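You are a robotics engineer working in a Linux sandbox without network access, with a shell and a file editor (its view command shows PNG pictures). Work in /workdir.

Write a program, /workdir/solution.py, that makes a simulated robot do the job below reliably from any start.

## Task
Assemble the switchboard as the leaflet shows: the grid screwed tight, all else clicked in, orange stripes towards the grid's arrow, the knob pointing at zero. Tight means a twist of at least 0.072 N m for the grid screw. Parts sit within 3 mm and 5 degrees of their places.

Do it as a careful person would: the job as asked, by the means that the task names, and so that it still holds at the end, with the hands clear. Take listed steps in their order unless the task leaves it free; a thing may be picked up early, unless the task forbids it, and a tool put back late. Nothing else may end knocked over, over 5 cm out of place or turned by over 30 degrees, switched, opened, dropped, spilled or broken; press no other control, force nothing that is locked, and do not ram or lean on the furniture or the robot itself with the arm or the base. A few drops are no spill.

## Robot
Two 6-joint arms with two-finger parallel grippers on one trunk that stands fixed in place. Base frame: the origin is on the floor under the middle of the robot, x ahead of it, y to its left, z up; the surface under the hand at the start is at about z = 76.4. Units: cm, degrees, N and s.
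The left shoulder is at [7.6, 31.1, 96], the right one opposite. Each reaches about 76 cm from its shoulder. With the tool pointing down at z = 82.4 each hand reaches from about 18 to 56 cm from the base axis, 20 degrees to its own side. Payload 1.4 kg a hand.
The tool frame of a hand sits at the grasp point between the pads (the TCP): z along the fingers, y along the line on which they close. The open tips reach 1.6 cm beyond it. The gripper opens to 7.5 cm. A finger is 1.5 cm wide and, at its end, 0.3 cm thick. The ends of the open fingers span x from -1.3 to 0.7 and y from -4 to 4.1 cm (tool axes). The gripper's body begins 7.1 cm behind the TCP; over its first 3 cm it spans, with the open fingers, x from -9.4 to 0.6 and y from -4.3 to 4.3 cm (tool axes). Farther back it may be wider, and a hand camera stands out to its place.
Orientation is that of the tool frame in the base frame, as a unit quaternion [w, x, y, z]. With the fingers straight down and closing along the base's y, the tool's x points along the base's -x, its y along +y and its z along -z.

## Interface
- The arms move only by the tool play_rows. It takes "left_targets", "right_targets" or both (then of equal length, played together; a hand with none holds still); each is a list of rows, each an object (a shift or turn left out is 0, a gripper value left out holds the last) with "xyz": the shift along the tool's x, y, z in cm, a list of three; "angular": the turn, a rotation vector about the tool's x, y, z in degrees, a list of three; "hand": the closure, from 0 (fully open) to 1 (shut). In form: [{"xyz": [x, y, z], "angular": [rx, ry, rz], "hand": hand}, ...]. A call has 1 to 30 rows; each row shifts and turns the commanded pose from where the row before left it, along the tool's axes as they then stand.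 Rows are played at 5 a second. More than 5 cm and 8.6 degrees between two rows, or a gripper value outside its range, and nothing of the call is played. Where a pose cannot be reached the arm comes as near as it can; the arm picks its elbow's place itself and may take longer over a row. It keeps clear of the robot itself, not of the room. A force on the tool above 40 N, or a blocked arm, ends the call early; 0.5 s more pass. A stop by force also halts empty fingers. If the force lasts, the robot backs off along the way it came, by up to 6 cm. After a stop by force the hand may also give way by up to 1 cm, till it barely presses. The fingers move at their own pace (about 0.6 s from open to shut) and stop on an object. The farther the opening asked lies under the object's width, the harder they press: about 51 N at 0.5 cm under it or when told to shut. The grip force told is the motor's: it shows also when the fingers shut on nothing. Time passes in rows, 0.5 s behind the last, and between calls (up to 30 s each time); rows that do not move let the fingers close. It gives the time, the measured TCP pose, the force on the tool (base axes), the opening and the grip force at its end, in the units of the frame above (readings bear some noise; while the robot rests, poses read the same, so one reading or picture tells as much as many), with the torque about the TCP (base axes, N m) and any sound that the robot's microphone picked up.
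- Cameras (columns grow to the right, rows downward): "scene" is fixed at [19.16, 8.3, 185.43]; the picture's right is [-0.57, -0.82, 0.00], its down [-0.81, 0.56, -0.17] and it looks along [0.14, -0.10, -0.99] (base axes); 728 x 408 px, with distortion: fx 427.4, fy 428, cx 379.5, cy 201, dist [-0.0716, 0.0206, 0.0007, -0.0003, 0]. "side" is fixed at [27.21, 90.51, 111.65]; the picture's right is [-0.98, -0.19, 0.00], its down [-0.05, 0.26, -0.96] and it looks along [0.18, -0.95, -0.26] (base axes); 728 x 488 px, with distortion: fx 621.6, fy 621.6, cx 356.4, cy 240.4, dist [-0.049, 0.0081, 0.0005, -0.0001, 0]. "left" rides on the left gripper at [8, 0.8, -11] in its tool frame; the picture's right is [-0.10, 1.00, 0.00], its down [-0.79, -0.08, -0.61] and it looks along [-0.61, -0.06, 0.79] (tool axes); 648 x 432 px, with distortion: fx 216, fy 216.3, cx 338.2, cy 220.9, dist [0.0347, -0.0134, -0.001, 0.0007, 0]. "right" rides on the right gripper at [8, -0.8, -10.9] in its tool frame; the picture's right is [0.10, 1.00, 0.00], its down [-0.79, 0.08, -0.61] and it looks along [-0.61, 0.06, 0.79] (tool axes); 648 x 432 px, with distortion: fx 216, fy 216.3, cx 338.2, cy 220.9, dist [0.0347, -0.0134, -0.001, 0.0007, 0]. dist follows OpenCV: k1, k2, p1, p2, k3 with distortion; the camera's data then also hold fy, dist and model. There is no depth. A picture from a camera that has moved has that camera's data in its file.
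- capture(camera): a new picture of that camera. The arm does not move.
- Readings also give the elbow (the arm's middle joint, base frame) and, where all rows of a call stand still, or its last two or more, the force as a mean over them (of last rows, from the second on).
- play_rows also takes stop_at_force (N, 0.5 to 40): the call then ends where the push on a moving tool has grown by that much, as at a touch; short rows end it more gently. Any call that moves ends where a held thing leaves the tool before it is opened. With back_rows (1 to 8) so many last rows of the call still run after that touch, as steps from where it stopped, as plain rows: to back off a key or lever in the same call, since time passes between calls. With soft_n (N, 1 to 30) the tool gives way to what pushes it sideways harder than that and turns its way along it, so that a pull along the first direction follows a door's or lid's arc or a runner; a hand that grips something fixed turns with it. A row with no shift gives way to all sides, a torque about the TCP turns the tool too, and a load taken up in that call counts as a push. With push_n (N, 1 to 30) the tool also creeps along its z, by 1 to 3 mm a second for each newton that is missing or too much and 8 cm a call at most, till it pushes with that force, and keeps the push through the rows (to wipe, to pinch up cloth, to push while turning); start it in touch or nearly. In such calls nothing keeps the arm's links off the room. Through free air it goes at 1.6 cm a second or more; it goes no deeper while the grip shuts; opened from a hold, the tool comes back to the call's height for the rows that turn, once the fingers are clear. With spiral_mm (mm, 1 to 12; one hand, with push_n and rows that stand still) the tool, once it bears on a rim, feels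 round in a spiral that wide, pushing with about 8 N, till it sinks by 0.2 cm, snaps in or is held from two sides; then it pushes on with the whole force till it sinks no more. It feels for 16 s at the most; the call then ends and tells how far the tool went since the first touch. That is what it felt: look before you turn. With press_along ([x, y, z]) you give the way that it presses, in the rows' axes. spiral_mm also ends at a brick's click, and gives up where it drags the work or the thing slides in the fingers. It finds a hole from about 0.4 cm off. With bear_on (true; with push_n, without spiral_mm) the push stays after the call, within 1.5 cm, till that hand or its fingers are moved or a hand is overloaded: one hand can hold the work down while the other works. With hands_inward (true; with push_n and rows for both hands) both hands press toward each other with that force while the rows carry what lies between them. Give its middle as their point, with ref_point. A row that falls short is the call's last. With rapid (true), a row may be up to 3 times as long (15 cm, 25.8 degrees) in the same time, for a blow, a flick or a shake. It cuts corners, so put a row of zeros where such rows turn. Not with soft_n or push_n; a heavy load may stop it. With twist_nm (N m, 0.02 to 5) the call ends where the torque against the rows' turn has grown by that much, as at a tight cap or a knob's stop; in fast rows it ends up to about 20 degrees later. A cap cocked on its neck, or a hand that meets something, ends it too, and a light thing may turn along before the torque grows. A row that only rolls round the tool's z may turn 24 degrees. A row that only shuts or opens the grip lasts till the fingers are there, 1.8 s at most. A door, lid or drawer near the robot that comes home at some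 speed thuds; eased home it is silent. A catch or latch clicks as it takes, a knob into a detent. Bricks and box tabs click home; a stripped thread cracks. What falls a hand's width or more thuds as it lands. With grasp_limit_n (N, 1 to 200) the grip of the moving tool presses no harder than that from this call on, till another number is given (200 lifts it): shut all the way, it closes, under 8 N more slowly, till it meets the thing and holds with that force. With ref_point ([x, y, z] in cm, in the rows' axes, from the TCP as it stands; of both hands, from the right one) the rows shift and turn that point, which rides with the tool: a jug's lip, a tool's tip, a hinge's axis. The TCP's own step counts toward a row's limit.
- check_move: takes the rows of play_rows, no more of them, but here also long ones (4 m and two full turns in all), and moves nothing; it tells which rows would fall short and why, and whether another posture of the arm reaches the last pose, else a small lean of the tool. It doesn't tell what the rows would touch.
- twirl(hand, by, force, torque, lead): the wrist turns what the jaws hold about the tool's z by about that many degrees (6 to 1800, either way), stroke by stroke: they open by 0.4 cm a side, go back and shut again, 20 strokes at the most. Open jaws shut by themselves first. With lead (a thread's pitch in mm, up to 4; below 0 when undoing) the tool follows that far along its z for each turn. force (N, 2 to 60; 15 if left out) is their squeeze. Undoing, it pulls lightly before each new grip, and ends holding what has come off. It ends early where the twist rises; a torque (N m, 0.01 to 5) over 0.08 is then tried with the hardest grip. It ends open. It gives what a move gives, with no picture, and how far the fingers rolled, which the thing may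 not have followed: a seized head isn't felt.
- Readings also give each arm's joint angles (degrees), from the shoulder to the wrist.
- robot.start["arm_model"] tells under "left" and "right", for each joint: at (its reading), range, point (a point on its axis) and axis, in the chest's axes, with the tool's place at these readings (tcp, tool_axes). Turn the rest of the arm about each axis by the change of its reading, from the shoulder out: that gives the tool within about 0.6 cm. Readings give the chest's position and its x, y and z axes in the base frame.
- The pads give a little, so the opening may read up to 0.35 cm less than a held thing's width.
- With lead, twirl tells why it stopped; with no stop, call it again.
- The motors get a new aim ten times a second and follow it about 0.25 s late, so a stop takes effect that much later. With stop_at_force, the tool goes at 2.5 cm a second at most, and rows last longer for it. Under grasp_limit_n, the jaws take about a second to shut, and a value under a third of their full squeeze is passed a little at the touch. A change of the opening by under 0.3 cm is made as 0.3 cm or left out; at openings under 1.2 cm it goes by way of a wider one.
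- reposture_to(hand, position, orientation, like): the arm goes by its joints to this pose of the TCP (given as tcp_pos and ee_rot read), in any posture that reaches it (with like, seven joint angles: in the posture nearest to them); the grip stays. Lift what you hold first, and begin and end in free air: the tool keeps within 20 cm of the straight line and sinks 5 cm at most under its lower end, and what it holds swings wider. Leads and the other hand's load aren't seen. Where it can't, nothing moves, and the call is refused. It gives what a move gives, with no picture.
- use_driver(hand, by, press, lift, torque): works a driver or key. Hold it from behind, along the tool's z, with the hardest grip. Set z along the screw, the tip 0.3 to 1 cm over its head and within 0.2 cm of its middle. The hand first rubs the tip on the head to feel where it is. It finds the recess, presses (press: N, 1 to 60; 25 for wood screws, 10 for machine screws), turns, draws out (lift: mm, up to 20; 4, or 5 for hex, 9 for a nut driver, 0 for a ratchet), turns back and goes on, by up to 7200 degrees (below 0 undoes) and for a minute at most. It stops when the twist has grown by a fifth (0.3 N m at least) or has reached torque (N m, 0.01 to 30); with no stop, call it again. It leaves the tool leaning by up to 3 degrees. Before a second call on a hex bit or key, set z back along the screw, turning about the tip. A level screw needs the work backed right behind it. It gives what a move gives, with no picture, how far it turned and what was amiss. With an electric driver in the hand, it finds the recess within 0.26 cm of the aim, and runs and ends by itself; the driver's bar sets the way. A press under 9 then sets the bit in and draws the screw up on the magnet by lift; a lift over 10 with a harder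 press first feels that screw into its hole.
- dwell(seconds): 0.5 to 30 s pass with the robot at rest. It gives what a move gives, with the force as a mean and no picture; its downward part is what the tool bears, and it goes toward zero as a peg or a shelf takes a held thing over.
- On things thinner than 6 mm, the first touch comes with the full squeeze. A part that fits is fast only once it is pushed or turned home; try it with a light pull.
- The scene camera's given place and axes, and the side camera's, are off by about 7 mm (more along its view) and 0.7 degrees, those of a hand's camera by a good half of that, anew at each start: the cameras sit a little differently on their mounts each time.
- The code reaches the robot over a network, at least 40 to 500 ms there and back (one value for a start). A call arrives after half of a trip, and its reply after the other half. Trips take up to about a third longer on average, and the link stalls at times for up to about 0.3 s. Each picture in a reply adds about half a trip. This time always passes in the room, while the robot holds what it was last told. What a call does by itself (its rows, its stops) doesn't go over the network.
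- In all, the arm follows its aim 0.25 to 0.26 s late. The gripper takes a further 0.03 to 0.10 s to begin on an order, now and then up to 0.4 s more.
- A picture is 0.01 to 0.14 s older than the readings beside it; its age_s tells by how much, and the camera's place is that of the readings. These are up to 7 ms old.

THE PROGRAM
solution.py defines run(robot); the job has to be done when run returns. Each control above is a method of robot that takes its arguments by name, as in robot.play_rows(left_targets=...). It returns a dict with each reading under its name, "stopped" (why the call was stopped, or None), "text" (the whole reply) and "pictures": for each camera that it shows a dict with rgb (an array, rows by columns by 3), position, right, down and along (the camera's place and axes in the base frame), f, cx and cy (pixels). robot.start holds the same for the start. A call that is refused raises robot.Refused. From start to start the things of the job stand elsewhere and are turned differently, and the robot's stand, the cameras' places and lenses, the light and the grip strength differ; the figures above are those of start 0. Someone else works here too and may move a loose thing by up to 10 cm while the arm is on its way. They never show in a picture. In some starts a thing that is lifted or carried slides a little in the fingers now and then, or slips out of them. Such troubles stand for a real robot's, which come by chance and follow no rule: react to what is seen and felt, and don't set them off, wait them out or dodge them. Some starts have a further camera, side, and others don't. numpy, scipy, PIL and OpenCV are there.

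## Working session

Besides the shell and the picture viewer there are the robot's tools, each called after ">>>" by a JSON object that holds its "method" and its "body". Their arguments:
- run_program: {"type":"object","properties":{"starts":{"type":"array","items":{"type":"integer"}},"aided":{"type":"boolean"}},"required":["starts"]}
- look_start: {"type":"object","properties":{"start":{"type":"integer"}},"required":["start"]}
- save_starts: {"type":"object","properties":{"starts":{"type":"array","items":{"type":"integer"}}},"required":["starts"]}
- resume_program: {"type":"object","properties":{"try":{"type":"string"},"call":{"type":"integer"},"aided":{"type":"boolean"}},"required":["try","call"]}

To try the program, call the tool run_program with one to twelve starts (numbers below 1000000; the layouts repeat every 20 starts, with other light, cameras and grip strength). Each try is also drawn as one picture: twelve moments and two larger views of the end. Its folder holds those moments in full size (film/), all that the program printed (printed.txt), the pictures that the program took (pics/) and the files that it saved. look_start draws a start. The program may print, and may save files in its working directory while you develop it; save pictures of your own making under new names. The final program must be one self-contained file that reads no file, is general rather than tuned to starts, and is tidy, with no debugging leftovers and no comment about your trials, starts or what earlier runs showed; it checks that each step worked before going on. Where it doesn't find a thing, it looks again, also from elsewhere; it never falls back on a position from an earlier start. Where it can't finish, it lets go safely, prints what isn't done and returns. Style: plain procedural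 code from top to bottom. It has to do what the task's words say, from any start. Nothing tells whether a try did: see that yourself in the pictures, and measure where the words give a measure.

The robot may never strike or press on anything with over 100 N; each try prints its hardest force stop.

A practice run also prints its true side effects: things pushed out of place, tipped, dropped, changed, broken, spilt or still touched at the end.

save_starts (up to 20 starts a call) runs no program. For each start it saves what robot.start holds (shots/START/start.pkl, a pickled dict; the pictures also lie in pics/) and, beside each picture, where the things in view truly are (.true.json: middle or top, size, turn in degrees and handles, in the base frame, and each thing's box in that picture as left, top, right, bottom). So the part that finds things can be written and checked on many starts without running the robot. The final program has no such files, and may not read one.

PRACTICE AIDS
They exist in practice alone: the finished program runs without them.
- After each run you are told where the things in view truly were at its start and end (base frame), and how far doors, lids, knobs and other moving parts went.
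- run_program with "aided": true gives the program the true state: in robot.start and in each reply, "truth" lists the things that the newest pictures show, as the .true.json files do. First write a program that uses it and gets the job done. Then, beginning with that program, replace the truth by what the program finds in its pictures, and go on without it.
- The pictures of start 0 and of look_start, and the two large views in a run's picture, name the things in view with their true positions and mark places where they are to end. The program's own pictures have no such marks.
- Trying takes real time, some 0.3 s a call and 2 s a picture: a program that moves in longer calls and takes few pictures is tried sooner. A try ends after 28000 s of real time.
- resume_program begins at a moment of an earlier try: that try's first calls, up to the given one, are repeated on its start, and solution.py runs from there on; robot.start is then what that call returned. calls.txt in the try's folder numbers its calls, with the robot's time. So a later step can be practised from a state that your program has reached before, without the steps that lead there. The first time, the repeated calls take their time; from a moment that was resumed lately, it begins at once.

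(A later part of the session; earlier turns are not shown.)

>>> {"method": "run_program", "body": {"starts": [221,229,204,205,208,212,214,217,218,219,226,235]}}

```text
start 221: the program ran to its end; ended at 1799 s after 863 calls; force stops 0; side effects: none; picture: runs/057_start221/film.png
truly, at the start (base frame, cm): surface box middle [39.5, 7.0, 79.1], turned -90.0 degrees; module grid middle [53.0, 31.5, 78.8], turned -90.0 degrees; grid screw middle [63.3, 3.8, 76.7], turned 156.0 degrees; grid screw middle [58.5, -2.2, 78.1], turned -90.0 degrees; rocker switch module middle [38.0, 22.0, 79.0], turned -90.0 degrees; rocker switch module middle [38.0, 27.8, 79.0], turned -90.0 degrees; rocker switch module middle [38.0, 33.6, 79.0], turned -90.0 degrees; rocker switch module middle [38.0, 39.4, 79.0], turned -90.0 degrees; red indicator module middle [39.6, -28.4, 78.5], turned -123.0 degrees; black fuse module middle [26.7, -20.5, 78.2], turned -180.0 degrees; three-pin module middle [24.6, -12.2, 77.8], turned 7.0 degrees; fan regulator module middle [41.2, -22.0, 79.1], turned -90.0 degrees; regulator knob middle [41.0, -10.5, 78.1], turned -90.0 degrees; face plate middle [53.5, -18.5, 78.7], turned -90.0 degrees; switchboard kit board middle [45.0, 7.0, 77.2], turned -90.0 degrees; cross screwdriver middle [52.5, 6.9, 78.8], turned -90.0 degrees
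truly, at the end (base frame, cm): surface box middle [39.6, 9.1, 79.1], turned -90.0 degrees; module grid middle [39.6, 9.1, 81.1], turned -90.0 degrees; grid screw middle [39.7, 1.3, 80.5], turned 50.0 degrees; grid screw middle [39.6, 16.9, 80.5], turned -179.0 degrees; rocker switch module middle [43.5, 14.4, 81.2], turned -90.0 degrees; rocker switch module middle [43.5, 11.7, 81.2], turned -90.0 degrees; rocker switch module middle [43.5, 9.1, 81.2], turned -90.0 degrees; rocker switch module middle [43.6, 6.5, 81.2], turned -90.0 degrees; red indicator module middle [43.6, 3.9, 81.1], turned 90.0 degrees; black fuse module middle [35.7, 9.1, 81.2], turned 90.0 degrees; three-pin module middle [35.7, 13.0, 80.9], turned -90.0 degrees; fan regulator module middle [35.7, 5.2, 81.4], turned -90.0 degrees; regulator knob middle [35.7, 5.2, 83.2], turned -90.0 degrees; face plate middle [39.6, 9.1, 81.8], turned -90.0 degrees; yellow t-shirt middle [32.6, -57.8, 77.5], its own corners (two of the hem, then the upper outer ends) [[43.6, -55.0, 77.7], [43.5, -62.5, 77.2], [35.6, -64.4, 77.3], [35.6, -51.4, 77.5]], the middle of its top edge [43.8, -57.3, 77.3], 29% lying open; right tool box catch middle [58.8, -57.7, 89.6], turned to 0.0 degrees (shut 0.0, open 100.0)
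truly, parts that move: right tool box catch turns from 0 (shut) to 100 (open) degrees: 0 at the start, 0 to 0 on the way, 0 at the end
The switchboard is assembled.

start 229: the program ran to its end; ended at 1614 s after 975 calls; force stops 0; side effects: none; picture: runs/057_start229/film.png
truly, at the start (base frame, cm): surface box middle [44.5, 2.0, 79.1], turned -90.0 degrees; module grid middle [58.0, 26.5, 78.8], turned -90.0 degrees; grid screw middle [67.3, -4.6, 77.2], turned -45.0 degrees; grid screw middle [63.5, -7.2, 78.1], turned -90.0 degrees; rocker switch module middle [43.0, 17.0, 79.0], turned -90.0 degrees; rocker switch module middle [43.0, 22.8, 79.0], turned -90.0 degrees; rocker switch module middle [43.0, 28.6, 79.0], turned -90.0 degrees; rocker switch module middle [43.0, 34.4, 79.0], turned -90.0 degrees; red indicator module middle [37.1, -23.6, 78.5], turned 84.0 degrees; black fuse module middle [31.2, -29.7, 78.2], turned -180.0 degrees; three-pin module middle [30.0, -20.2, 77.8], turned -80.0 degrees; fan regulator module middle [45.6, -24.6, 79.1], turned 81.0 degrees; regulator knob middle [39.8, -13.9, 78.1], turned -154.0 degrees; face plate middle [58.5, -23.5, 78.7], turned -90.0 degrees; switchboard kit board middle [50.0, 2.0, 77.2], turned -90.0 degrees; cross screwdriver middle [57.5, 1.9, 78.8], turned -90.0 degrees
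truly, at the end (base frame, cm): surface box middle [45.3, 4.9, 79.1], turned -87.0 degrees; module grid middle [45.2, 4.9, 81.1], turned -87.0 degrees; grid screw middle [45.7, -2.9, 80.5], turned -35.0 degrees; grid screw middle [44.9, 12.6, 80.5], turned -71.0 degrees; rocker switch module middle [48.9, 10.3, 81.2], turned -87.0 degrees; rocker switch module middle [49.0, 7.7, 81.2], turned -87.0 degrees; rocker switch module middle [49.2, 5.1, 81.3], turned -87.0 degrees; rocker switch module middle [49.3, 2.5, 81.2], turned -87.0 degrees; red indicator module middle [49.4, -0.1, 81.1], turned 93.0 degrees; black fuse module middle [41.3, 4.7, 81.2], turned 93.0 degrees; three-pin module middle [41.1, 8.6, 80.9], turned -87.0 degrees; fan regulator module middle [41.5, 0.8, 81.4], turned -87.0 degrees; regulator knob middle [41.5, 0.8, 83.2], turned -88.0 degrees; face plate middle [45.2, 4.9, 81.8], turned -87.0 degrees; yellow t-shirt middle [37.6, -62.8, 77.5], its own corners (two of the hem, then the upper outer ends) [[48.6, -60.0, 77.7], [48.5, -67.5, 77.2], [40.6, -69.4, 77.3], [40.6, -56.4, 77.5]], the middle of its top edge [48.8, -62.3, 77.3], 29% lying open
truly, parts that move: right tool box catch turns from 0 (shut) to 100 (open) degrees: 0 at the start, 0 to 0 on the way, 0 at the end
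The switchboard is assembled.

start 204: the program ran to its end; ended at 1728 s after 912 calls; force stops 0; side effects: none; picture: runs/057_start204/film.png
truly, at the start (base frame, cm): surface box middle [34.8, 7.4, 79.1], turned -90.0 degrees; module grid middle [48.1, 32.0, 78.8], turned -90.0 degrees; grid screw middle [53.9, 2.7, 78.1], turned -90.0 degrees; grid screw middle [53.9, -1.7, 78.1], turned -90.0 degrees; rocker switch module middle [33.2, 22.3, 79.0], turned -90.0 degrees; rocker switch module middle [33.2, 28.1, 79.0], turned -90.0 degrees; rocker switch module middle [33.1, 33.9, 79.0], turned -90.0 degrees; rocker switch module middle [33.1, 39.7, 79.0], turned -90.0 degrees; red indicator module middle [19.9, -7.5, 77.6], turned 25.0 degrees; black fuse module middle [19.6, -15.1, 77.6], turned -155.0 degrees; three-pin module middle [18.4, -24.4, 77.8], turned 91.0 degrees; fan regulator module middle [36.8, -21.6, 79.1], turned -90.0 degrees; regulator knob middle [26.0, -15.6, 78.1], turned 100.0 degrees; face plate middle [49.1, -18.0, 78.7], turned -90.0 degrees; switchboard kit board middle [40.3, 7.4, 77.2], turned -90.0 degrees; cross screwdriver middle [47.8, 7.4, 78.8], turned -89.0 degrees
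truly, at the end (base frame, cm): surface box middle [37.0, 7.9, 79.1], turned -83.0 degrees; module grid middle [37.1, 7.8, 81.1], turned -83.0 degrees; grid screw middle [36.0, 15.6, 80.5], turned -58.0 degrees; grid screw middle [37.9, 0.1, 80.5], turned -60.0 degrees; rocker switch module middle [40.3, 13.4, 81.2], turned -83.0 degrees; rocker switch module middle [40.6, 10.8, 81.2], turned -83.0 degrees; rocker switch module middle [41.0, 8.2, 81.2], turned -83.0 degrees; rocker switch module middle [41.3, 5.7, 81.2], turned -83.0 degrees; red indicator module middle [41.6, 3.1, 81.1], turned -83.0 degrees; black fuse module middle [33.2, 7.3, 81.2], turned 97.0 degrees; three-pin module middle [32.7, 11.2, 80.9], turned -83.0 degrees; fan regulator module middle [33.7, 3.4, 81.4], turned -83.0 degrees; regulator knob middle [33.7, 3.4, 83.2], turned -83.0 degrees; face plate middle [37.1, 7.8, 81.8], turned -83.0 degrees; yellow t-shirt middle [27.7, -57.7, 77.5], its own corners (two of the hem, then the upper outer ends) [[38.6, -55.0, 77.7], [38.5, -62.5, 77.2], [30.6, -64.4, 77.3], [30.6, -51.4, 77.5]], the middle of its top edge [38.8, -57.3, 77.3], 29% lying open; switchboard kit board middle [40.3, 7.4, 77.2], turned -90.0 degrees
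truly, parts that move: right tool box catch turns from 0 (shut) to 100 (open) degrees: 0 at the start, 0 to 0 on the way, 0 at the end
The switchboard is assembled.

start 205: the program ran to its end; ended at 1438 s after 880 calls; force stops 0; side effects: none; picture: runs/057_start205/film.png
truly, at the start (base frame, cm): surface box middle [39.5, -13.0, 79.1], turned -90.0 degrees; module grid middle [53.0, 11.5, 78.8], turned -90.0 degrees; grid screw middle [58.7, -14.8, 77.6], turned -9.0 degrees; grid screw middle [58.5, -22.2, 78.1], turned -90.0 degrees; rocker switch module middle [38.0, 2.0, 79.0], turned -90.0 degrees; rocker switch module middle [38.0, 7.8, 79.0], turned -90.0 degrees; rocker switch module middle [38.0, 13.6, 79.0], turned -90.0 degrees; rocker switch module middle [38.0, 19.4, 79.0], turned -90.0 degrees; red indicator module middle [25.9, -28.2, 78.0], turned 166.0 degrees; black fuse module middle [26.1, -43.2, 77.6], turned 167.0 degrees; three-pin module middle [33.5, -42.0, 78.7], turned -90.0 degrees; fan regulator module middle [41.2, -42.0, 79.1], turned -90.0 degrees; regulator knob middle [41.8, -27.3, 78.1], turned 20.0 degrees; face plate middle [53.5, -38.5, 78.7], turned -90.0 degrees; switchboard kit board middle [45.0, -13.0, 77.2], turned -90.0 degrees; cross screwdriver middle [52.5, -13.0, 78.8], turned -90.0 degrees
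truly, at the end (base frame, cm): surface box middle [38.6, -11.9, 79.1], turned -92.0 degrees; module grid middle [38.6, -11.9, 81.1], turned -92.0 degrees; grid screw middle [38.9, -4.1, 80.5], turned 134.0 degrees; grid screw middle [38.4, -19.7, 80.5], turned -120.0 degrees; rocker switch module middle [42.7, -6.8, 81.2], turned -92.0 degrees; rocker switch module middle [42.6, -9.5, 81.2], turned -92.0 degrees; rocker switch module middle [42.5, -12.1, 81.3], turned -92.0 degrees; rocker switch module middle [42.4, -14.6, 81.2], turned -92.0 degrees; red indicator module middle [42.3, -17.2, 81.2], turned -92.0 degrees; black fuse module middle [34.7, -11.7, 81.1], turned -92.0 degrees; three-pin module middle [34.8, -7.9, 80.9], turned -92.0 degrees; fan regulator module middle [34.5, -15.7, 81.4], turned -92.0 degrees; regulator knob middle [34.5, -15.7, 83.2], turned -92.0 degrees; face plate middle [38.6, -11.9, 81.8], turned -92.0 degrees; switchboard kit board middle [45.1, -13.0, 77.2], turned -90.0 degrees; cross screwdriver middle [52.6, -13.0, 78.8], turned -89.0 degrees
The switchboard is assembled.

start 208: the program ran to its end; ended at 2124 s after 1087 calls; force stops 0; side effects: none; picture: runs/057_start208/film.png
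truly, at the start (base frame, cm): surface box middle [39.5, -13.0, 79.1], turned -90.0 degrees; module grid middle [53.0, 11.5, 78.8], turned -90.0 degrees; grid screw middle [63.0, -14.7, 77.2], turned -21.0 degrees; grid screw middle [63.8, -21.9, 77.1], turned 79.0 degrees; rocker switch module middle [38.0, 2.0, 79.0], turned -90.0 degrees; rocker switch module middle [38.0, 7.8, 79.0], turned -90.0 degrees; rocker switch module middle [38.0, 13.6, 79.0], turned -90.0 degrees; rocker switch module middle [38.0, 19.4, 79.0], turned -90.0 degrees; red indicator module middle [34.0, -33.6, 78.5], turned 139.0 degrees; black fuse module middle [34.1, -43.8, 78.5], turned -16.0 degrees; three-pin module middle [25.7, -40.1, 78.3], turned -59.0 degrees; fan regulator module middle [41.2, -42.0, 79.1], turned -90.0 degrees; regulator knob middle [40.1, -32.8, 78.1], turned 34.0 degrees; face plate middle [53.5, -38.5, 78.7], turned -90.0 degrees; switchboard kit board middle [45.0, -13.0, 77.2], turned -90.0 degrees; cross screwdriver middle [52.5, -13.1, 78.8], turned -90.0 degrees
truly, at the end (base frame, cm): surface box middle [38.8, -11.9, 79.1], turned -89.0 degrees; module grid middle [38.7, -11.8, 81.1], turned -89.0 degrees; grid screw middle [38.9, -19.7, 80.5], turned 149.0 degrees; grid screw middle [38.6, -4.1, 80.5], turned -116.0 degrees; rocker switch module middle [42.5, -6.5, 81.2], turned -89.0 degrees; rocker switch module middle [42.6, -9.1, 81.2], turned -89.0 degrees; rocker switch module middle [42.6, -11.7, 81.2], turned -89.0 degrees; rocker switch module middle [42.7, -14.3, 81.2], turned -89.0 degrees; red indicator module middle [42.7, -16.9, 81.0], turned -89.0 degrees; black fuse module middle [34.8, -11.8, 81.1], turned 91.0 degrees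; three-pin module middle [34.7, -8.0, 80.9], turned -89.0 degrees; fan regulator module middle [34.9, -15.8, 81.4], turned -89.0 degrees; regulator knob middle [34.9, -15.8, 83.2], turned -88.0 degrees; face plate middle [38.7, -11.8, 81.8], turned -89.0 degrees; switchboard kit board middle [45.1, -13.0, 77.2], turned -90.0 degrees; cross screwdriver middle [52.6, -13.1, 78.8], turned -89.0 degrees
The switchboard is assembled.

start 212: the program ran to its end; ended at 1810 s after 1077 calls; force stops 0; side effects: none; picture: runs/057_start212/film.png
truly, at the start (base frame, cm): surface box middle [39.8, -4.6, 79.1], turned -90.0 degrees; module grid middle [53.3, 19.9, 78.8], turned -90.0 degrees; grid screw middle [61.5, -6.1, 77.7], turned 161.0 degrees; grid screw middle [58.8, -13.8, 78.1], turned -90.0 degrees; rocker switch module middle [38.3, 10.4, 79.0], turned -90.0 degrees; rocker switch module middle [38.3, 16.2, 79.0], turned -90.0 degrees; rocker switch module middle [38.3, 22.0, 79.0], turned -90.0 degrees; rocker switch module middle [38.4, 27.8, 79.0], turned -90.0 degrees; red indicator module middle [24.8, -25.5, 77.6], turned 77.0 degrees; black fuse module middle [24.3, -38.8, 77.6], turned -152.0 degrees; three-pin module middle [33.6, -35.7, 78.7], turned 40.0 degrees; fan regulator module middle [36.0, -25.7, 79.1], turned 134.0 degrees; regulator knob middle [42.5, -24.7, 78.1], turned 25.0 degrees; face plate middle [53.7, -30.1, 78.7], turned -90.0 degrees; switchboard kit board middle [45.3, -4.6, 77.2], turned -90.0 degrees; cross screwdriver middle [52.8, -4.7, 78.8], turned -90.0 degrees
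truly, at the end (base frame, cm): surface box middle [40.8, -3.4, 79.1], turned -90.0 degrees; module grid middle [40.9, -3.4, 81.1], turned -90.0 degrees; grid screw middle [40.9, -11.2, 80.5], turned 93.0 degrees; grid screw middle [40.8, 4.4, 80.5], turned -88.0 degrees; rocker switch module middle [44.8, 1.8, 81.2], turned -90.0 degrees; rocker switch module middle [44.8, -0.8, 81.2], turned -90.0 degrees; rocker switch module middle [44.8, -3.4, 81.2], turned -90.0 degrees; rocker switch module middle [44.8, -6.0, 81.2], turned -90.0 degrees; red indicator module middle [44.8, -8.6, 81.0], turned 90.0 degrees; black fuse module middle [37.0, -3.5, 81.2], turned 90.0 degrees; three-pin module middle [37.0, 0.5, 80.9], turned -90.0 degrees; fan regulator module middle [37.0, -7.3, 81.4], turned -90.0 degrees; regulator knob middle [37.0, -7.3, 83.2], turned -90.0 degrees; face plate middle [40.9, -3.4, 81.8], turned -90.0 degrees; yellow t-shirt middle [32.6, -72.8, 77.5], its own corners (two of the hem, then the upper outer ends) [[43.6, -70.0, 77.7], [43.5, -77.5, 77.2], [35.6, -79.4, 77.3], [35.5, -66.4, 77.5]], the middle of its top edge [43.8, -72.3, 77.3], 29% lying open; switchboard kit board middle [45.3, -4.6, 77.2], turned -90.0 degrees
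The switchboard is assembled.

start 214: the program ran to its end; ended at 1604 s after 930 calls; force stops 0; side effects: none; picture: runs/057_start214/film.png
truly, at the start (base frame, cm): surface box middle [39.5, 2.0, 79.1], turned -90.0 degrees; module grid middle [53.0, 26.5, 78.8], turned -90.0 degrees; grid screw middle [58.5, -2.8, 78.1], turned -90.0 degrees; grid screw middle [58.5, -7.2, 78.1], turned -90.0 degrees; rocker switch module middle [38.0, 17.0, 79.0], turned -90.0 degrees; rocker switch module middle [38.0, 22.8, 79.0], turned -90.0 degrees; rocker switch module middle [38.0, 28.6, 79.0], turned -90.0 degrees; rocker switch module middle [38.0, 34.4, 79.0], turned -90.0 degrees; red indicator module middle [36.5, -33.6, 78.5], turned -148.0 degrees; black fuse module middle [42.6, -33.5, 78.5], turned -7.0 degrees; three-pin module middle [32.0, -26.8, 78.7], turned -90.0 degrees; fan regulator module middle [23.2, -19.0, 78.2], turned -109.0 degrees; regulator knob middle [34.5, -19.1, 78.1], turned -140.0 degrees; face plate middle [53.5, -23.5, 78.7], turned -90.0 degrees; switchboard kit board middle [45.0, 2.0, 77.2], turned -90.0 degrees; cross screwdriver middle [52.5, 1.9, 78.8], turned -90.0 degrees
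truly, at the end (base frame, cm): surface box middle [38.0, 3.3, 79.1], turned -92.0 degrees; module grid middle [38.1, 3.3, 81.1], turned -92.0 degrees; grid screw middle [37.8, -4.5, 80.5], turned -101.0 degrees; grid screw middle [38.3, 11.0, 80.5], turned 82.0 degrees; rocker switch module middle [42.2, 8.4, 81.2], turned -92.0 degrees; rocker switch module middle [42.1, 5.8, 81.2], turned -92.0 degrees; rocker switch module middle [42.0, 3.2, 81.2], turned -92.0 degrees; rocker switch module middle [41.9, 0.6, 81.2], turned -92.0 degrees; red indicator module middle [41.8, -2.0, 81.1], turned 88.0 degrees; black fuse module middle [34.2, 3.5, 81.1], turned 88.0 degrees; three-pin module middle [34.3, 7.4, 80.9], turned -92.0 degrees; fan regulator module middle [34.0, -0.4, 81.4], turned -92.0 degrees; regulator knob middle [34.0, -0.4, 83.2], turned -92.0 degrees; face plate middle [38.1, 3.3, 81.8], turned -92.0 degrees; yellow t-shirt middle [32.6, -62.8, 77.5], its own corners (two of the hem, then the upper outer ends) [[43.6, -60.0, 77.7], [43.5, -67.5, 77.2], [35.6, -69.4, 77.3], [35.6, -56.4, 77.5]], the middle of its top edge [43.8, -62.3, 77.3], 29% lying open; right tool box catch middle [58.8, -62.7, 89.6], turned to 0.0 degrees (shut 0.0, open 100.0)
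truly, parts that move: right tool box catch turns from 0 (shut) to 100 (open) degrees: 0 at the start, 0 to 0 on the way, 0 at the end
The switchboard is assembled.

start 217: the program ran to its end; ended at 1396 s after 861 calls; force stops 0; side effects: none; picture: runs/057_start217/film.png
truly, at the start (base frame, cm): surface box middle [37.8, -5.3, 79.1], turned -89.0 degrees; module grid middle [50.9, 19.4, 78.8], turned -89.0 degrees; rocker switch module middle [36.0, 9.6, 79.0], turned -89.0 degrees; rocker switch module middle [35.9, 15.4, 79.0], turned -89.0 degrees; rocker switch module middle [35.9, 21.2, 79.0], turned -89.0 degrees; rocker switch module middle [35.8, 27.0, 79.0], turned -89.0 degrees; red indicator module middle [31.0, -30.9, 78.5], turned -159.0 degrees; black fuse module middle [24.1, -23.2, 77.6], turned -87.0 degrees; three-pin module middle [29.6, -41.3, 78.7], turned -155.0 degrees; fan regulator module middle [39.4, -38.7, 79.1], turned 119.0 degrees; regulator knob middle [39.5, -22.8, 78.1], turned -89.0 degrees; face plate middle [52.2, -30.6, 78.7], turned -89.0 degrees; switchboard kit board middle [43.3, -5.2, 77.2], turned -89.0 degrees; cross screwdriver middle [50.8, -5.2, 78.8], turned -89.0 degrees
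truly, at the end (base frame, cm): surface box middle [37.4, -3.8, 79.1], turned -88.0 degrees; module grid middle [37.3, -3.8, 81.1], turned -88.0 degrees; grid screw middle [37.2, 4.0, 80.5], turned -85.0 degrees; rocker switch module middle [41.1, 1.5, 81.2], turned -88.0 degrees; rocker switch module middle [41.2, -1.1, 81.2], turned -88.0 degrees; rocker switch module middle [41.2, -3.7, 81.3], turned -88.0 degrees; rocker switch module middle [41.3, -6.3, 81.2], turned -88.0 degrees; red indicator module middle [41.4, -8.9, 81.0], turned -89.0 degrees; black fuse module middle [33.4, -3.9, 81.2], turned 92.0 degrees; three-pin module middle [33.3, 0.0, 80.9], turned -88.0 degrees; fan regulator module middle [33.5, -7.8, 81.4], turned -89.0 degrees; regulator knob middle [33.5, -7.8, 83.2], turned -88.0 degrees; face plate middle [37.3, -3.8, 81.8], turned -88.0 degrees; switchboard kit board middle [43.3, -5.3, 77.2], turned -89.0 degrees; yellow t-shirt middle [32.6, -72.8, 77.5], its own corners (two of the hem, then the upper outer ends) [[43.6, -70.0, 77.7], [43.5, -77.5, 77.2], [35.6, -79.4, 77.3], [35.5, -66.4, 77.5]], the middle of its top edge [43.8, -72.3, 77.3], 29% lying open
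The switchboard is assembled.

start 218: the program ran to its end; ended at 1517 s after 845 calls; force stops 0; side effects: none; picture: runs/057_start218/film.png
truly, at the start (base frame, cm): surface box middle [34.5, -8.0, 79.1], turned -90.0 degrees; module grid middle [48.0, 16.5, 78.8], turned -90.0 degrees; rocker switch module middle [33.0, 7.0, 79.0], turned -90.0 degrees; rocker switch module middle [33.0, 12.8, 79.0], turned -90.0 degrees; rocker switch module middle [33.0, 18.6, 79.0], turned -90.0 degrees; rocker switch module middle [33.0, 24.4, 79.0], turned -90.0 degrees; red indicator module middle [24.5, -43.3, 78.5], turned -179.0 degrees; black fuse module middle [33.5, -29.7, 78.5], turned -90.0 degrees; three-pin module middle [21.2, -32.3, 78.3], turned 174.0 degrees; fan regulator module middle [28.9, -24.1, 79.1], turned 0.0 degrees; regulator knob middle [34.4, -22.3, 78.1], turned 78.0 degrees; face plate middle [48.5, -33.5, 78.7], turned -90.0 degrees; switchboard kit board middle [40.0, -8.0, 77.2], turned -90.0 degrees; cross screwdriver middle [47.5, -8.1, 78.8], turned -90.0 degrees; switchboard leaflet middle [69.0, -8.0, 89.7], turned -90.0 degrees
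truly, at the end (base frame, cm): surface box middle [34.8, -7.4, 79.1], turned -91.0 degrees; module grid middle [34.7, -7.4, 81.1], turned -91.0 degrees; grid screw middle [34.9, 0.4, 80.5], turned -91.0 degrees; rocker switch module middle [38.7, -2.2, 81.2], turned -91.0 degrees; rocker switch module middle [38.7, -4.9, 81.3], turned -91.0 degrees; rocker switch module middle [38.6, -7.5, 81.2], turned -91.0 degrees; rocker switch module middle [38.5, -10.1, 81.2], turned -91.0 degrees; red indicator module middle [38.5, -12.6, 81.0], turned -91.0 degrees; black fuse module middle [30.8, -7.3, 81.2], turned -91.0 degrees; three-pin module middle [30.9, -3.4, 80.9], turned -91.0 degrees; fan regulator module middle [30.7, -11.2, 81.4], turned -91.0 degrees; regulator knob middle [30.7, -11.2, 83.2], turned -90.0 degrees; face plate middle [34.7, -7.4, 81.8], turned -91.0 degrees; switchboard kit board middle [40.2, -7.8, 77.2], turned -90.0 degrees; yellow t-shirt middle [27.6, -72.8, 77.5], its own corners (two of the hem, then the upper outer ends) [[38.6, -70.0, 77.7], [38.5, -77.5, 77.2], [30.6, -79.4, 77.3], [30.5, -66.4, 77.5]], the middle of its top edge [38.8, -72.3, 77.3], 29% lying open; cross screwdriver middle [48.1, -7.4, 78.8], turned -86.0 degrees
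The switchboard is assembled.

start 219: the program ran to its end; ended at 1962 s after 1212 calls; force stops 0; side effects: none; picture: runs/057_start219/film.png
truly, at the start (base frame, cm): surface box middle [33.2, 7.7, 79.1], turned -88.0 degrees; module grid middle [46.0, 32.6, 78.8], turned -88.0 degrees; grid screw middle [56.4, 3.6, 77.2], turned 74.0 degrees; grid screw middle [57.7, -1.9, 76.7], turned -49.0 degrees; rocker switch module middle [31.3, 22.7, 79.0], turned -88.0 degrees; rocker switch module middle [31.1, 28.5, 79.0], turned -88.0 degrees; rocker switch module middle [31.0, 34.3, 79.0], turned -88.0 degrees; rocker switch module middle [30.8, 40.1, 79.0], turned -88.0 degrees; red indicator module middle [19.1, -22.4, 77.9], turned 172.0 degrees; black fuse module middle [34.8, -18.4, 78.5], turned 40.0 degrees; three-pin module middle [30.8, -28.3, 78.7], turned -16.0 degrees; fan regulator module middle [34.6, -10.4, 79.1], turned 24.0 degrees; regulator knob middle [26.5, -6.5, 78.1], turned 44.0 degrees; face plate middle [47.9, -17.4, 78.7], turned -88.0 degrees; switchboard kit board middle [38.7, 7.9, 77.2], turned -88.0 degrees; cross screwdriver middle [46.2, 8.0, 78.8], turned -88.0 degrees
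truly, at the end (base frame, cm): surface box middle [34.8, 8.4, 79.1], turned -87.0 degrees; module grid middle [34.8, 8.5, 81.1], turned -86.0 degrees; grid screw middle [35.2, 0.6, 80.5], turned 155.0 degrees; grid screw middle [34.3, 16.2, 80.5], turned 135.0 degrees; rocker switch module middle [38.3, 13.9, 81.2], turned -86.0 degrees; rocker switch module middle [38.5, 11.3, 81.3], turned -86.0 degrees; rocker switch module middle [38.7, 8.7, 81.3], turned -86.0 degrees; rocker switch module middle [38.8, 6.1, 81.2], turned -86.0 degrees; red indicator module middle [39.0, 3.5, 81.1], turned -86.0 degrees; black fuse module middle [30.9, 8.2, 81.2], turned -86.0 degrees; three-pin module middle [30.6, 12.1, 80.9], turned -86.0 degrees; fan regulator module middle [31.1, 4.3, 81.4], turned -86.0 degrees; regulator knob middle [31.1, 4.3, 83.2], turned -85.0 degrees; face plate middle [34.8, 8.5, 81.8], turned -87.0 degrees; yellow t-shirt middle [27.6, -57.8, 77.5], its own corners (two of the hem, then the upper outer ends) [[38.6, -55.0, 77.7], [38.5, -62.5, 77.2], [30.6, -64.4, 77.3], [30.6, -51.4, 77.5]], the middle of its top edge [38.8, -57.3, 77.3], 29% lying open; right tool box catch middle [53.8, -57.7, 89.6], turned to 0.0 degrees (shut 0.0, open 100.0)
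truly, parts that move: right tool box catch turns from 0 (shut) to 100 (open) degrees: 0 at the start, 0 to 0 on the way, 0 at the end
The switchboard is assembled.

start 226: the program ran to its end; ended at 1878 s after 998 calls; force stops 1, the hardest at 40 N; side effects: none; picture: runs/057_start226/film.png
truly, at the start (base frame, cm): surface box middle [39.5, 2.0, 79.1], turned -90.0 degrees; module grid middle [53.0, 26.5, 78.8], turned -90.0 degrees; grid screw middle [62.8, -2.3, 76.7], turned -117.0 degrees; grid screw middle [63.1, -5.7, 77.2], turned -33.0 degrees; rocker switch module middle [38.0, 17.0, 79.0], turned -90.0 degrees; rocker switch module middle [38.0, 22.8, 79.0], turned -90.0 degrees; rocker switch module middle [38.0, 28.6, 79.0], turned -90.0 degrees; rocker switch module middle [38.0, 34.4, 79.0], turned -90.0 degrees; red indicator module middle [26.0, -27.2, 78.1], turned 170.0 degrees; black fuse module middle [24.0, -14.4, 77.6], turned -113.0 degrees; three-pin module middle [33.5, -27.0, 78.7], turned -90.0 degrees; fan regulator module middle [40.3, -29.1, 79.1], turned 69.0 degrees; regulator knob middle [36.6, -12.5, 78.1], turned 26.0 degrees; face plate middle [53.5, -23.5, 78.7], turned -90.0 degrees; switchboard kit board middle [45.0, 2.0, 77.2], turned -90.0 degrees; cross screwdriver middle [52.5, 1.9, 78.8], turned -90.0 degrees
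truly, at the end (base frame, cm): surface box middle [37.9, 7.9, 79.1], turned -82.0 degrees; module grid middle [37.9, 8.0, 81.1], turned -81.0 degrees; grid screw middle [39.1, 0.2, 80.5], turned -55.0 degrees; grid screw middle [36.8, 15.6, 80.5], turned 168.0 degrees; rocker switch module middle [41.0, 13.7, 81.2], turned -81.0 degrees; rocker switch module middle [41.4, 11.1, 81.2], turned -81.0 degrees; rocker switch module middle [41.8, 8.5, 81.2], turned -81.0 degrees; rocker switch module middle [42.2, 5.9, 81.2], turned -82.0 degrees; red indicator module middle [42.6, 3.4, 81.2], turned 98.0 degrees; black fuse module middle [34.0, 7.3, 81.2], turned 99.0 degrees; three-pin module middle [33.5, 11.2, 80.9], turned -82.0 degrees; fan regulator module middle [34.6, 3.5, 81.4], turned -82.0 degrees; regulator knob middle [34.6, 3.5, 83.2], turned -81.0 degrees; face plate middle [37.9, 8.0, 81.8], turned -82.0 degrees; yellow t-shirt middle [32.6, -62.8, 77.5], its own corners (two of the hem, then the upper outer ends) [[43.6, -60.0, 77.7], [43.5, -67.5, 77.2], [35.6, -69.4, 77.3], [35.6, -56.4, 77.5]], the middle of its top edge [43.8, -62.3, 77.3], 29% lying open; right tool box catch middle [58.8, -62.7, 89.6], turned to 0.0 degrees (shut 0.0, open 100.0)
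truly, parts that move: right tool box catch turns from 0 (shut) to 100 (open) degrees: 0 at the start, 0 to 0 on the way, 0 at the end
The switchboard is assembled.

start 235: the program ran to its end; ended at 1736 s after 1131 calls; force stops 0; side effects: none; picture: runs/057_start235/film.png
truly, at the start (base frame, cm): surface box middle [49.5, -13.0, 79.1], turned -90.0 degrees; module grid middle [63.0, 11.5, 78.8], turned -90.0 degrees; grid screw middle [71.7, -17.4, 77.6], turned 55.0 degrees; grid screw middle [67.9, -26.5, 77.6], turned -89.0 degrees; rocker switch module middle [48.0, 2.0, 79.0], turned -90.0 degrees; rocker switch module middle [48.0, 7.8, 79.0], turned -90.0 degrees; rocker switch module middle [48.0, 13.6, 79.0], turned -90.0 degrees; rocker switch module middle [48.0, 19.4, 79.0], turned -90.0 degrees; red indicator module middle [38.7, -43.7, 78.5], turned 179.0 degrees; black fuse module middle [49.9, -37.2, 78.5], turned 76.0 degrees; three-pin module middle [34.8, -33.0, 77.8], turned 2.0 degrees; fan regulator module middle [50.6, -45.1, 79.1], turned 78.0 degrees; regulator knob middle [51.2, -28.4, 78.1], turned -115.0 degrees; face plate middle [63.5, -38.5, 78.7], turned -90.0 degrees; switchboard kit board middle [55.0, -13.0, 77.2], turned -90.0 degrees; cross screwdriver middle [62.5, -13.1, 78.8], turned -90.0 degrees
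truly, at the end (base frame, cm): surface box middle [51.2, -12.1, 79.1], turned -90.0 degrees; module grid middle [51.2, -12.2, 81.1], turned -90.0 degrees; grid screw middle [51.3, -19.9, 80.5], turned -129.0 degrees; grid screw middle [51.2, -4.3, 80.5], turned 141.0 degrees; rocker switch module middle [55.1, -6.9, 81.2], turned -90.0 degrees; rocker switch module middle [55.1, -9.6, 81.2], turned -90.0 degrees; rocker switch module middle [55.1, -12.2, 81.2], turned -90.0 degrees; rocker switch module middle [55.2, -14.8, 81.2], turned -89.0 degrees; red indicator module middle [55.2, -17.4, 81.1], turned -91.0 degrees; black fuse module middle [47.4, -12.2, 81.1], turned 90.0 degrees; three-pin module middle [47.3, -8.3, 80.9], turned -90.0 degrees; fan regulator module middle [47.4, -16.1, 81.4], turned -90.0 degrees; regulator knob middle [47.4, -16.1, 83.2], turned -90.0 degrees; face plate middle [51.2, -12.2, 81.8], turned -90.0 degrees; switchboard kit board middle [55.0, -13.0, 77.2], turned -90.0 degrees
truly, parts that move: right tool box catch turns from 0 (shut) to 100 (open) degrees: 0 at the start, 0 to 0 on the way, 0 at the end
The switchboard is assembled.
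```

```bash
cd /workdir; for d in runs/057_start*; do echo "$d: $(cat $d/printed.txt | tail -2)"; done
```

```text
runs/057_start204: The switchboard is assembled.
runs/057_start205: The switchboard is assembled.
runs/057_start208: The switchboard is assembled.
runs/057_start212: The switchboard is assembled.
runs/057_start214: The switchboard is assembled.
runs/057_start217: The switchboard is assembled.
runs/057_start218: The switchboard is assembled.
runs/057_start219: The switchboard is assembled.
runs/057_start221: The switchboard is assembled.
runs/057_start226: The switchboard is assembled.
runs/057_start229: The switchboard is assembled.
runs/057_start235: The switchboard is assembled.
```

```bash
cd /workdir; cmp solution.py runs/057_start226/solution.py && echo "solution.py is the file that ran"; grep -n -i "open(\|pickle\|truth\|/workdir\|import " solution.py; ls runs/057_start226 | head; for d in runs/057_start*; do echo "$d $(awk '{print $4,$5,$6,$7,$8,$9,$10,$11,$12}' $d/calls.txt | sort | uniq -c | sort -rn | tr '\n' ';' | tr -s ' ' | cut -c1-260)"; done; cat dev/pv.py
```

```text
solution.py is the file that ran
7:import functools
8:import itertools
9:from types import SimpleNamespace as Record
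11:import cv2
12:import numpy as np
13:from scipy.optimize import linear_sum_assignment
14:from scipy.spatial import ConvexHull
15:from scipy.spatial.transform import Rotation
calls.txt
film
film.png
pics
printed.txt
solution.py
runs/057_start204  721 play_rows ; 191 capture ;
runs/057_start205  685 play_rows ; 195 capture ;
runs/057_start208  853 play_rows ; 234 capture ;
runs/057_start212  869 play_rows ; 208 capture ;
runs/057_start214  737 play_rows ; 193 capture ;
runs/057_start217  681 play_rows ; 180 capture ;
runs/057_start218  653 play_rows ; 192 capture ;
runs/057_start219  971 play_rows ; 241 capture ;
runs/057_start221  662 play_rows ; 201 capture ;
runs/057_start226  787 play_rows ; 211 capture ;
runs/057_start229  767 play_rows ; 208 capture ;
runs/057_start235  895 play_rows ; 236 capture ;
import sys,cv2,glob,json,numpy as np
d=sys.argv[1]; t0,t1=float(sys.argv[2]),float(sys.argv[3]); step=int(sys.argv[4]) if len(sys.argv)>4 else 1
crop=[int(v) for v in sys.argv[5].split(',')] if len(sys.argv)>5 else [0,0,648,432]; s=float(sys.argv[6]) if len(sys.argv)>6 else .6
caps=[(int(l.split()[0]),float(l.split()[1])) for l in open(d+'/calls.txt') if 'capture' in l]
fs=sorted([f for f in glob.glob(d+'/pics/*.png') if '/000_' not in f],key=lambda f:int(f.split('/')[-1].split('_')[0]))
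print(len(caps),len(fs))
ims=[]
for (c,t),f in [x for x in zip(caps,fs) if t0<=x[0][1]<=t1][::step]:
    im=cv2.imread(f)[crop[1]:crop[3],crop[0]:crop[2]]; im=(255*(im/255)**.75).astype('u1'); im=cv2.resize(im,None,fx=s,fy=s,interpolation=cv2.INTER_CUBIC if s>1 else cv2.INTER_AREA)
    j=json.load(open(f[:-3]+'json')); tx=f"c{c} {t:.0f}s {f.split('/')[-1][:-4]} {np.round(j['position']).astype(int).tolist()}"
    cv2.putText(im,tx,(3,14),0,.42,(0,0,0),3,cv2.LINE_AA); cv2.putText(im,tx,(3,14),0,.42,(0,255,255),1,cv2.LINE_AA); ims.append(im)
cols=max(1,1560//ims[0].shape[1])
while len(ims)%cols: ims.append(0*ims[0])
cv2.imwrite('/workdir/v/t.png',np.vstack([np.hstack(ims[i:i+cols]) for i in range(0,len(ims),cols)]))
```

View /workdir/runs/057_start226/film.png

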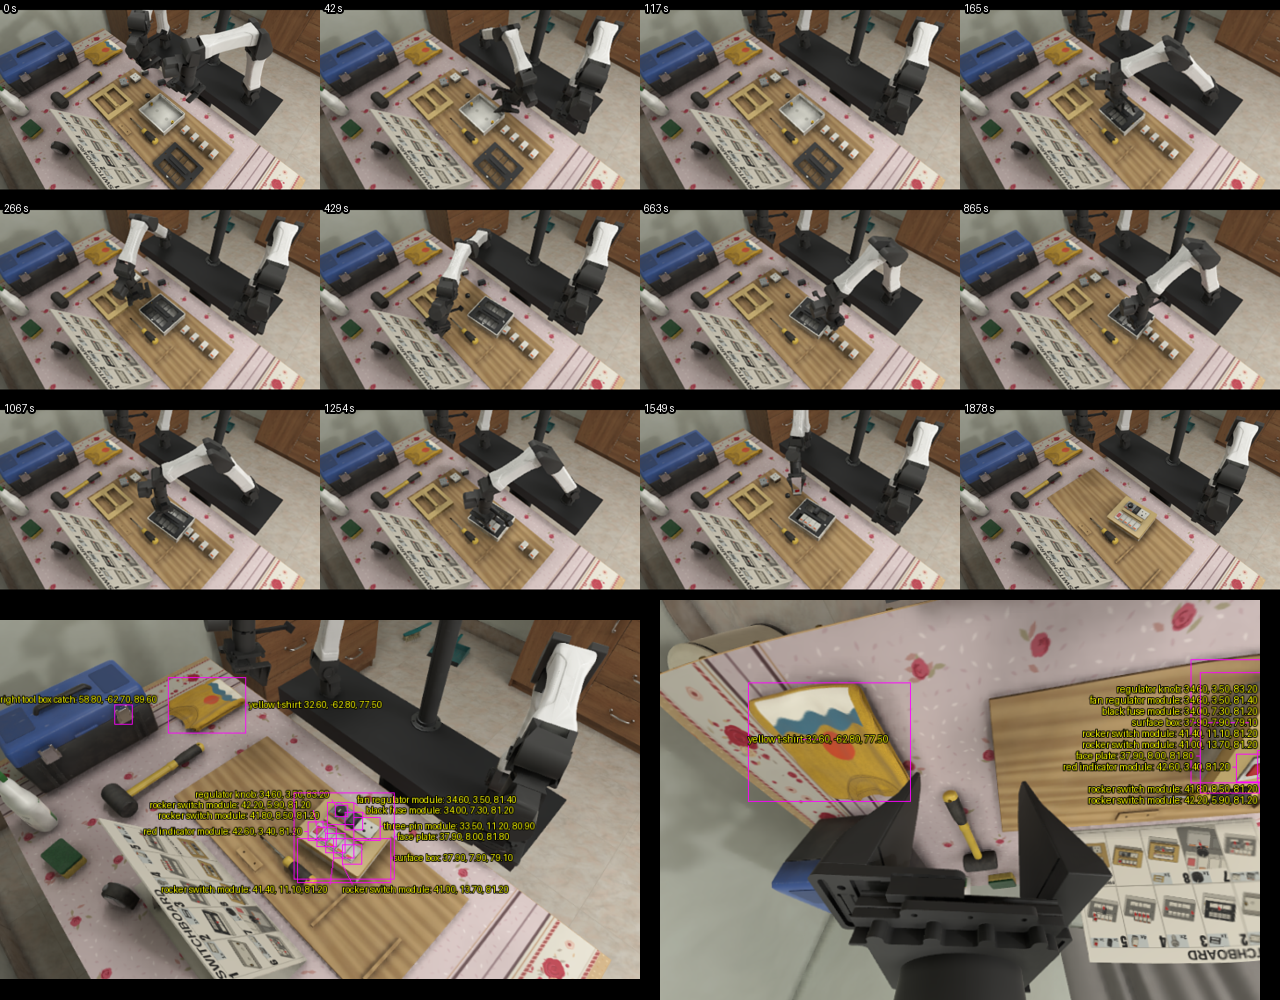

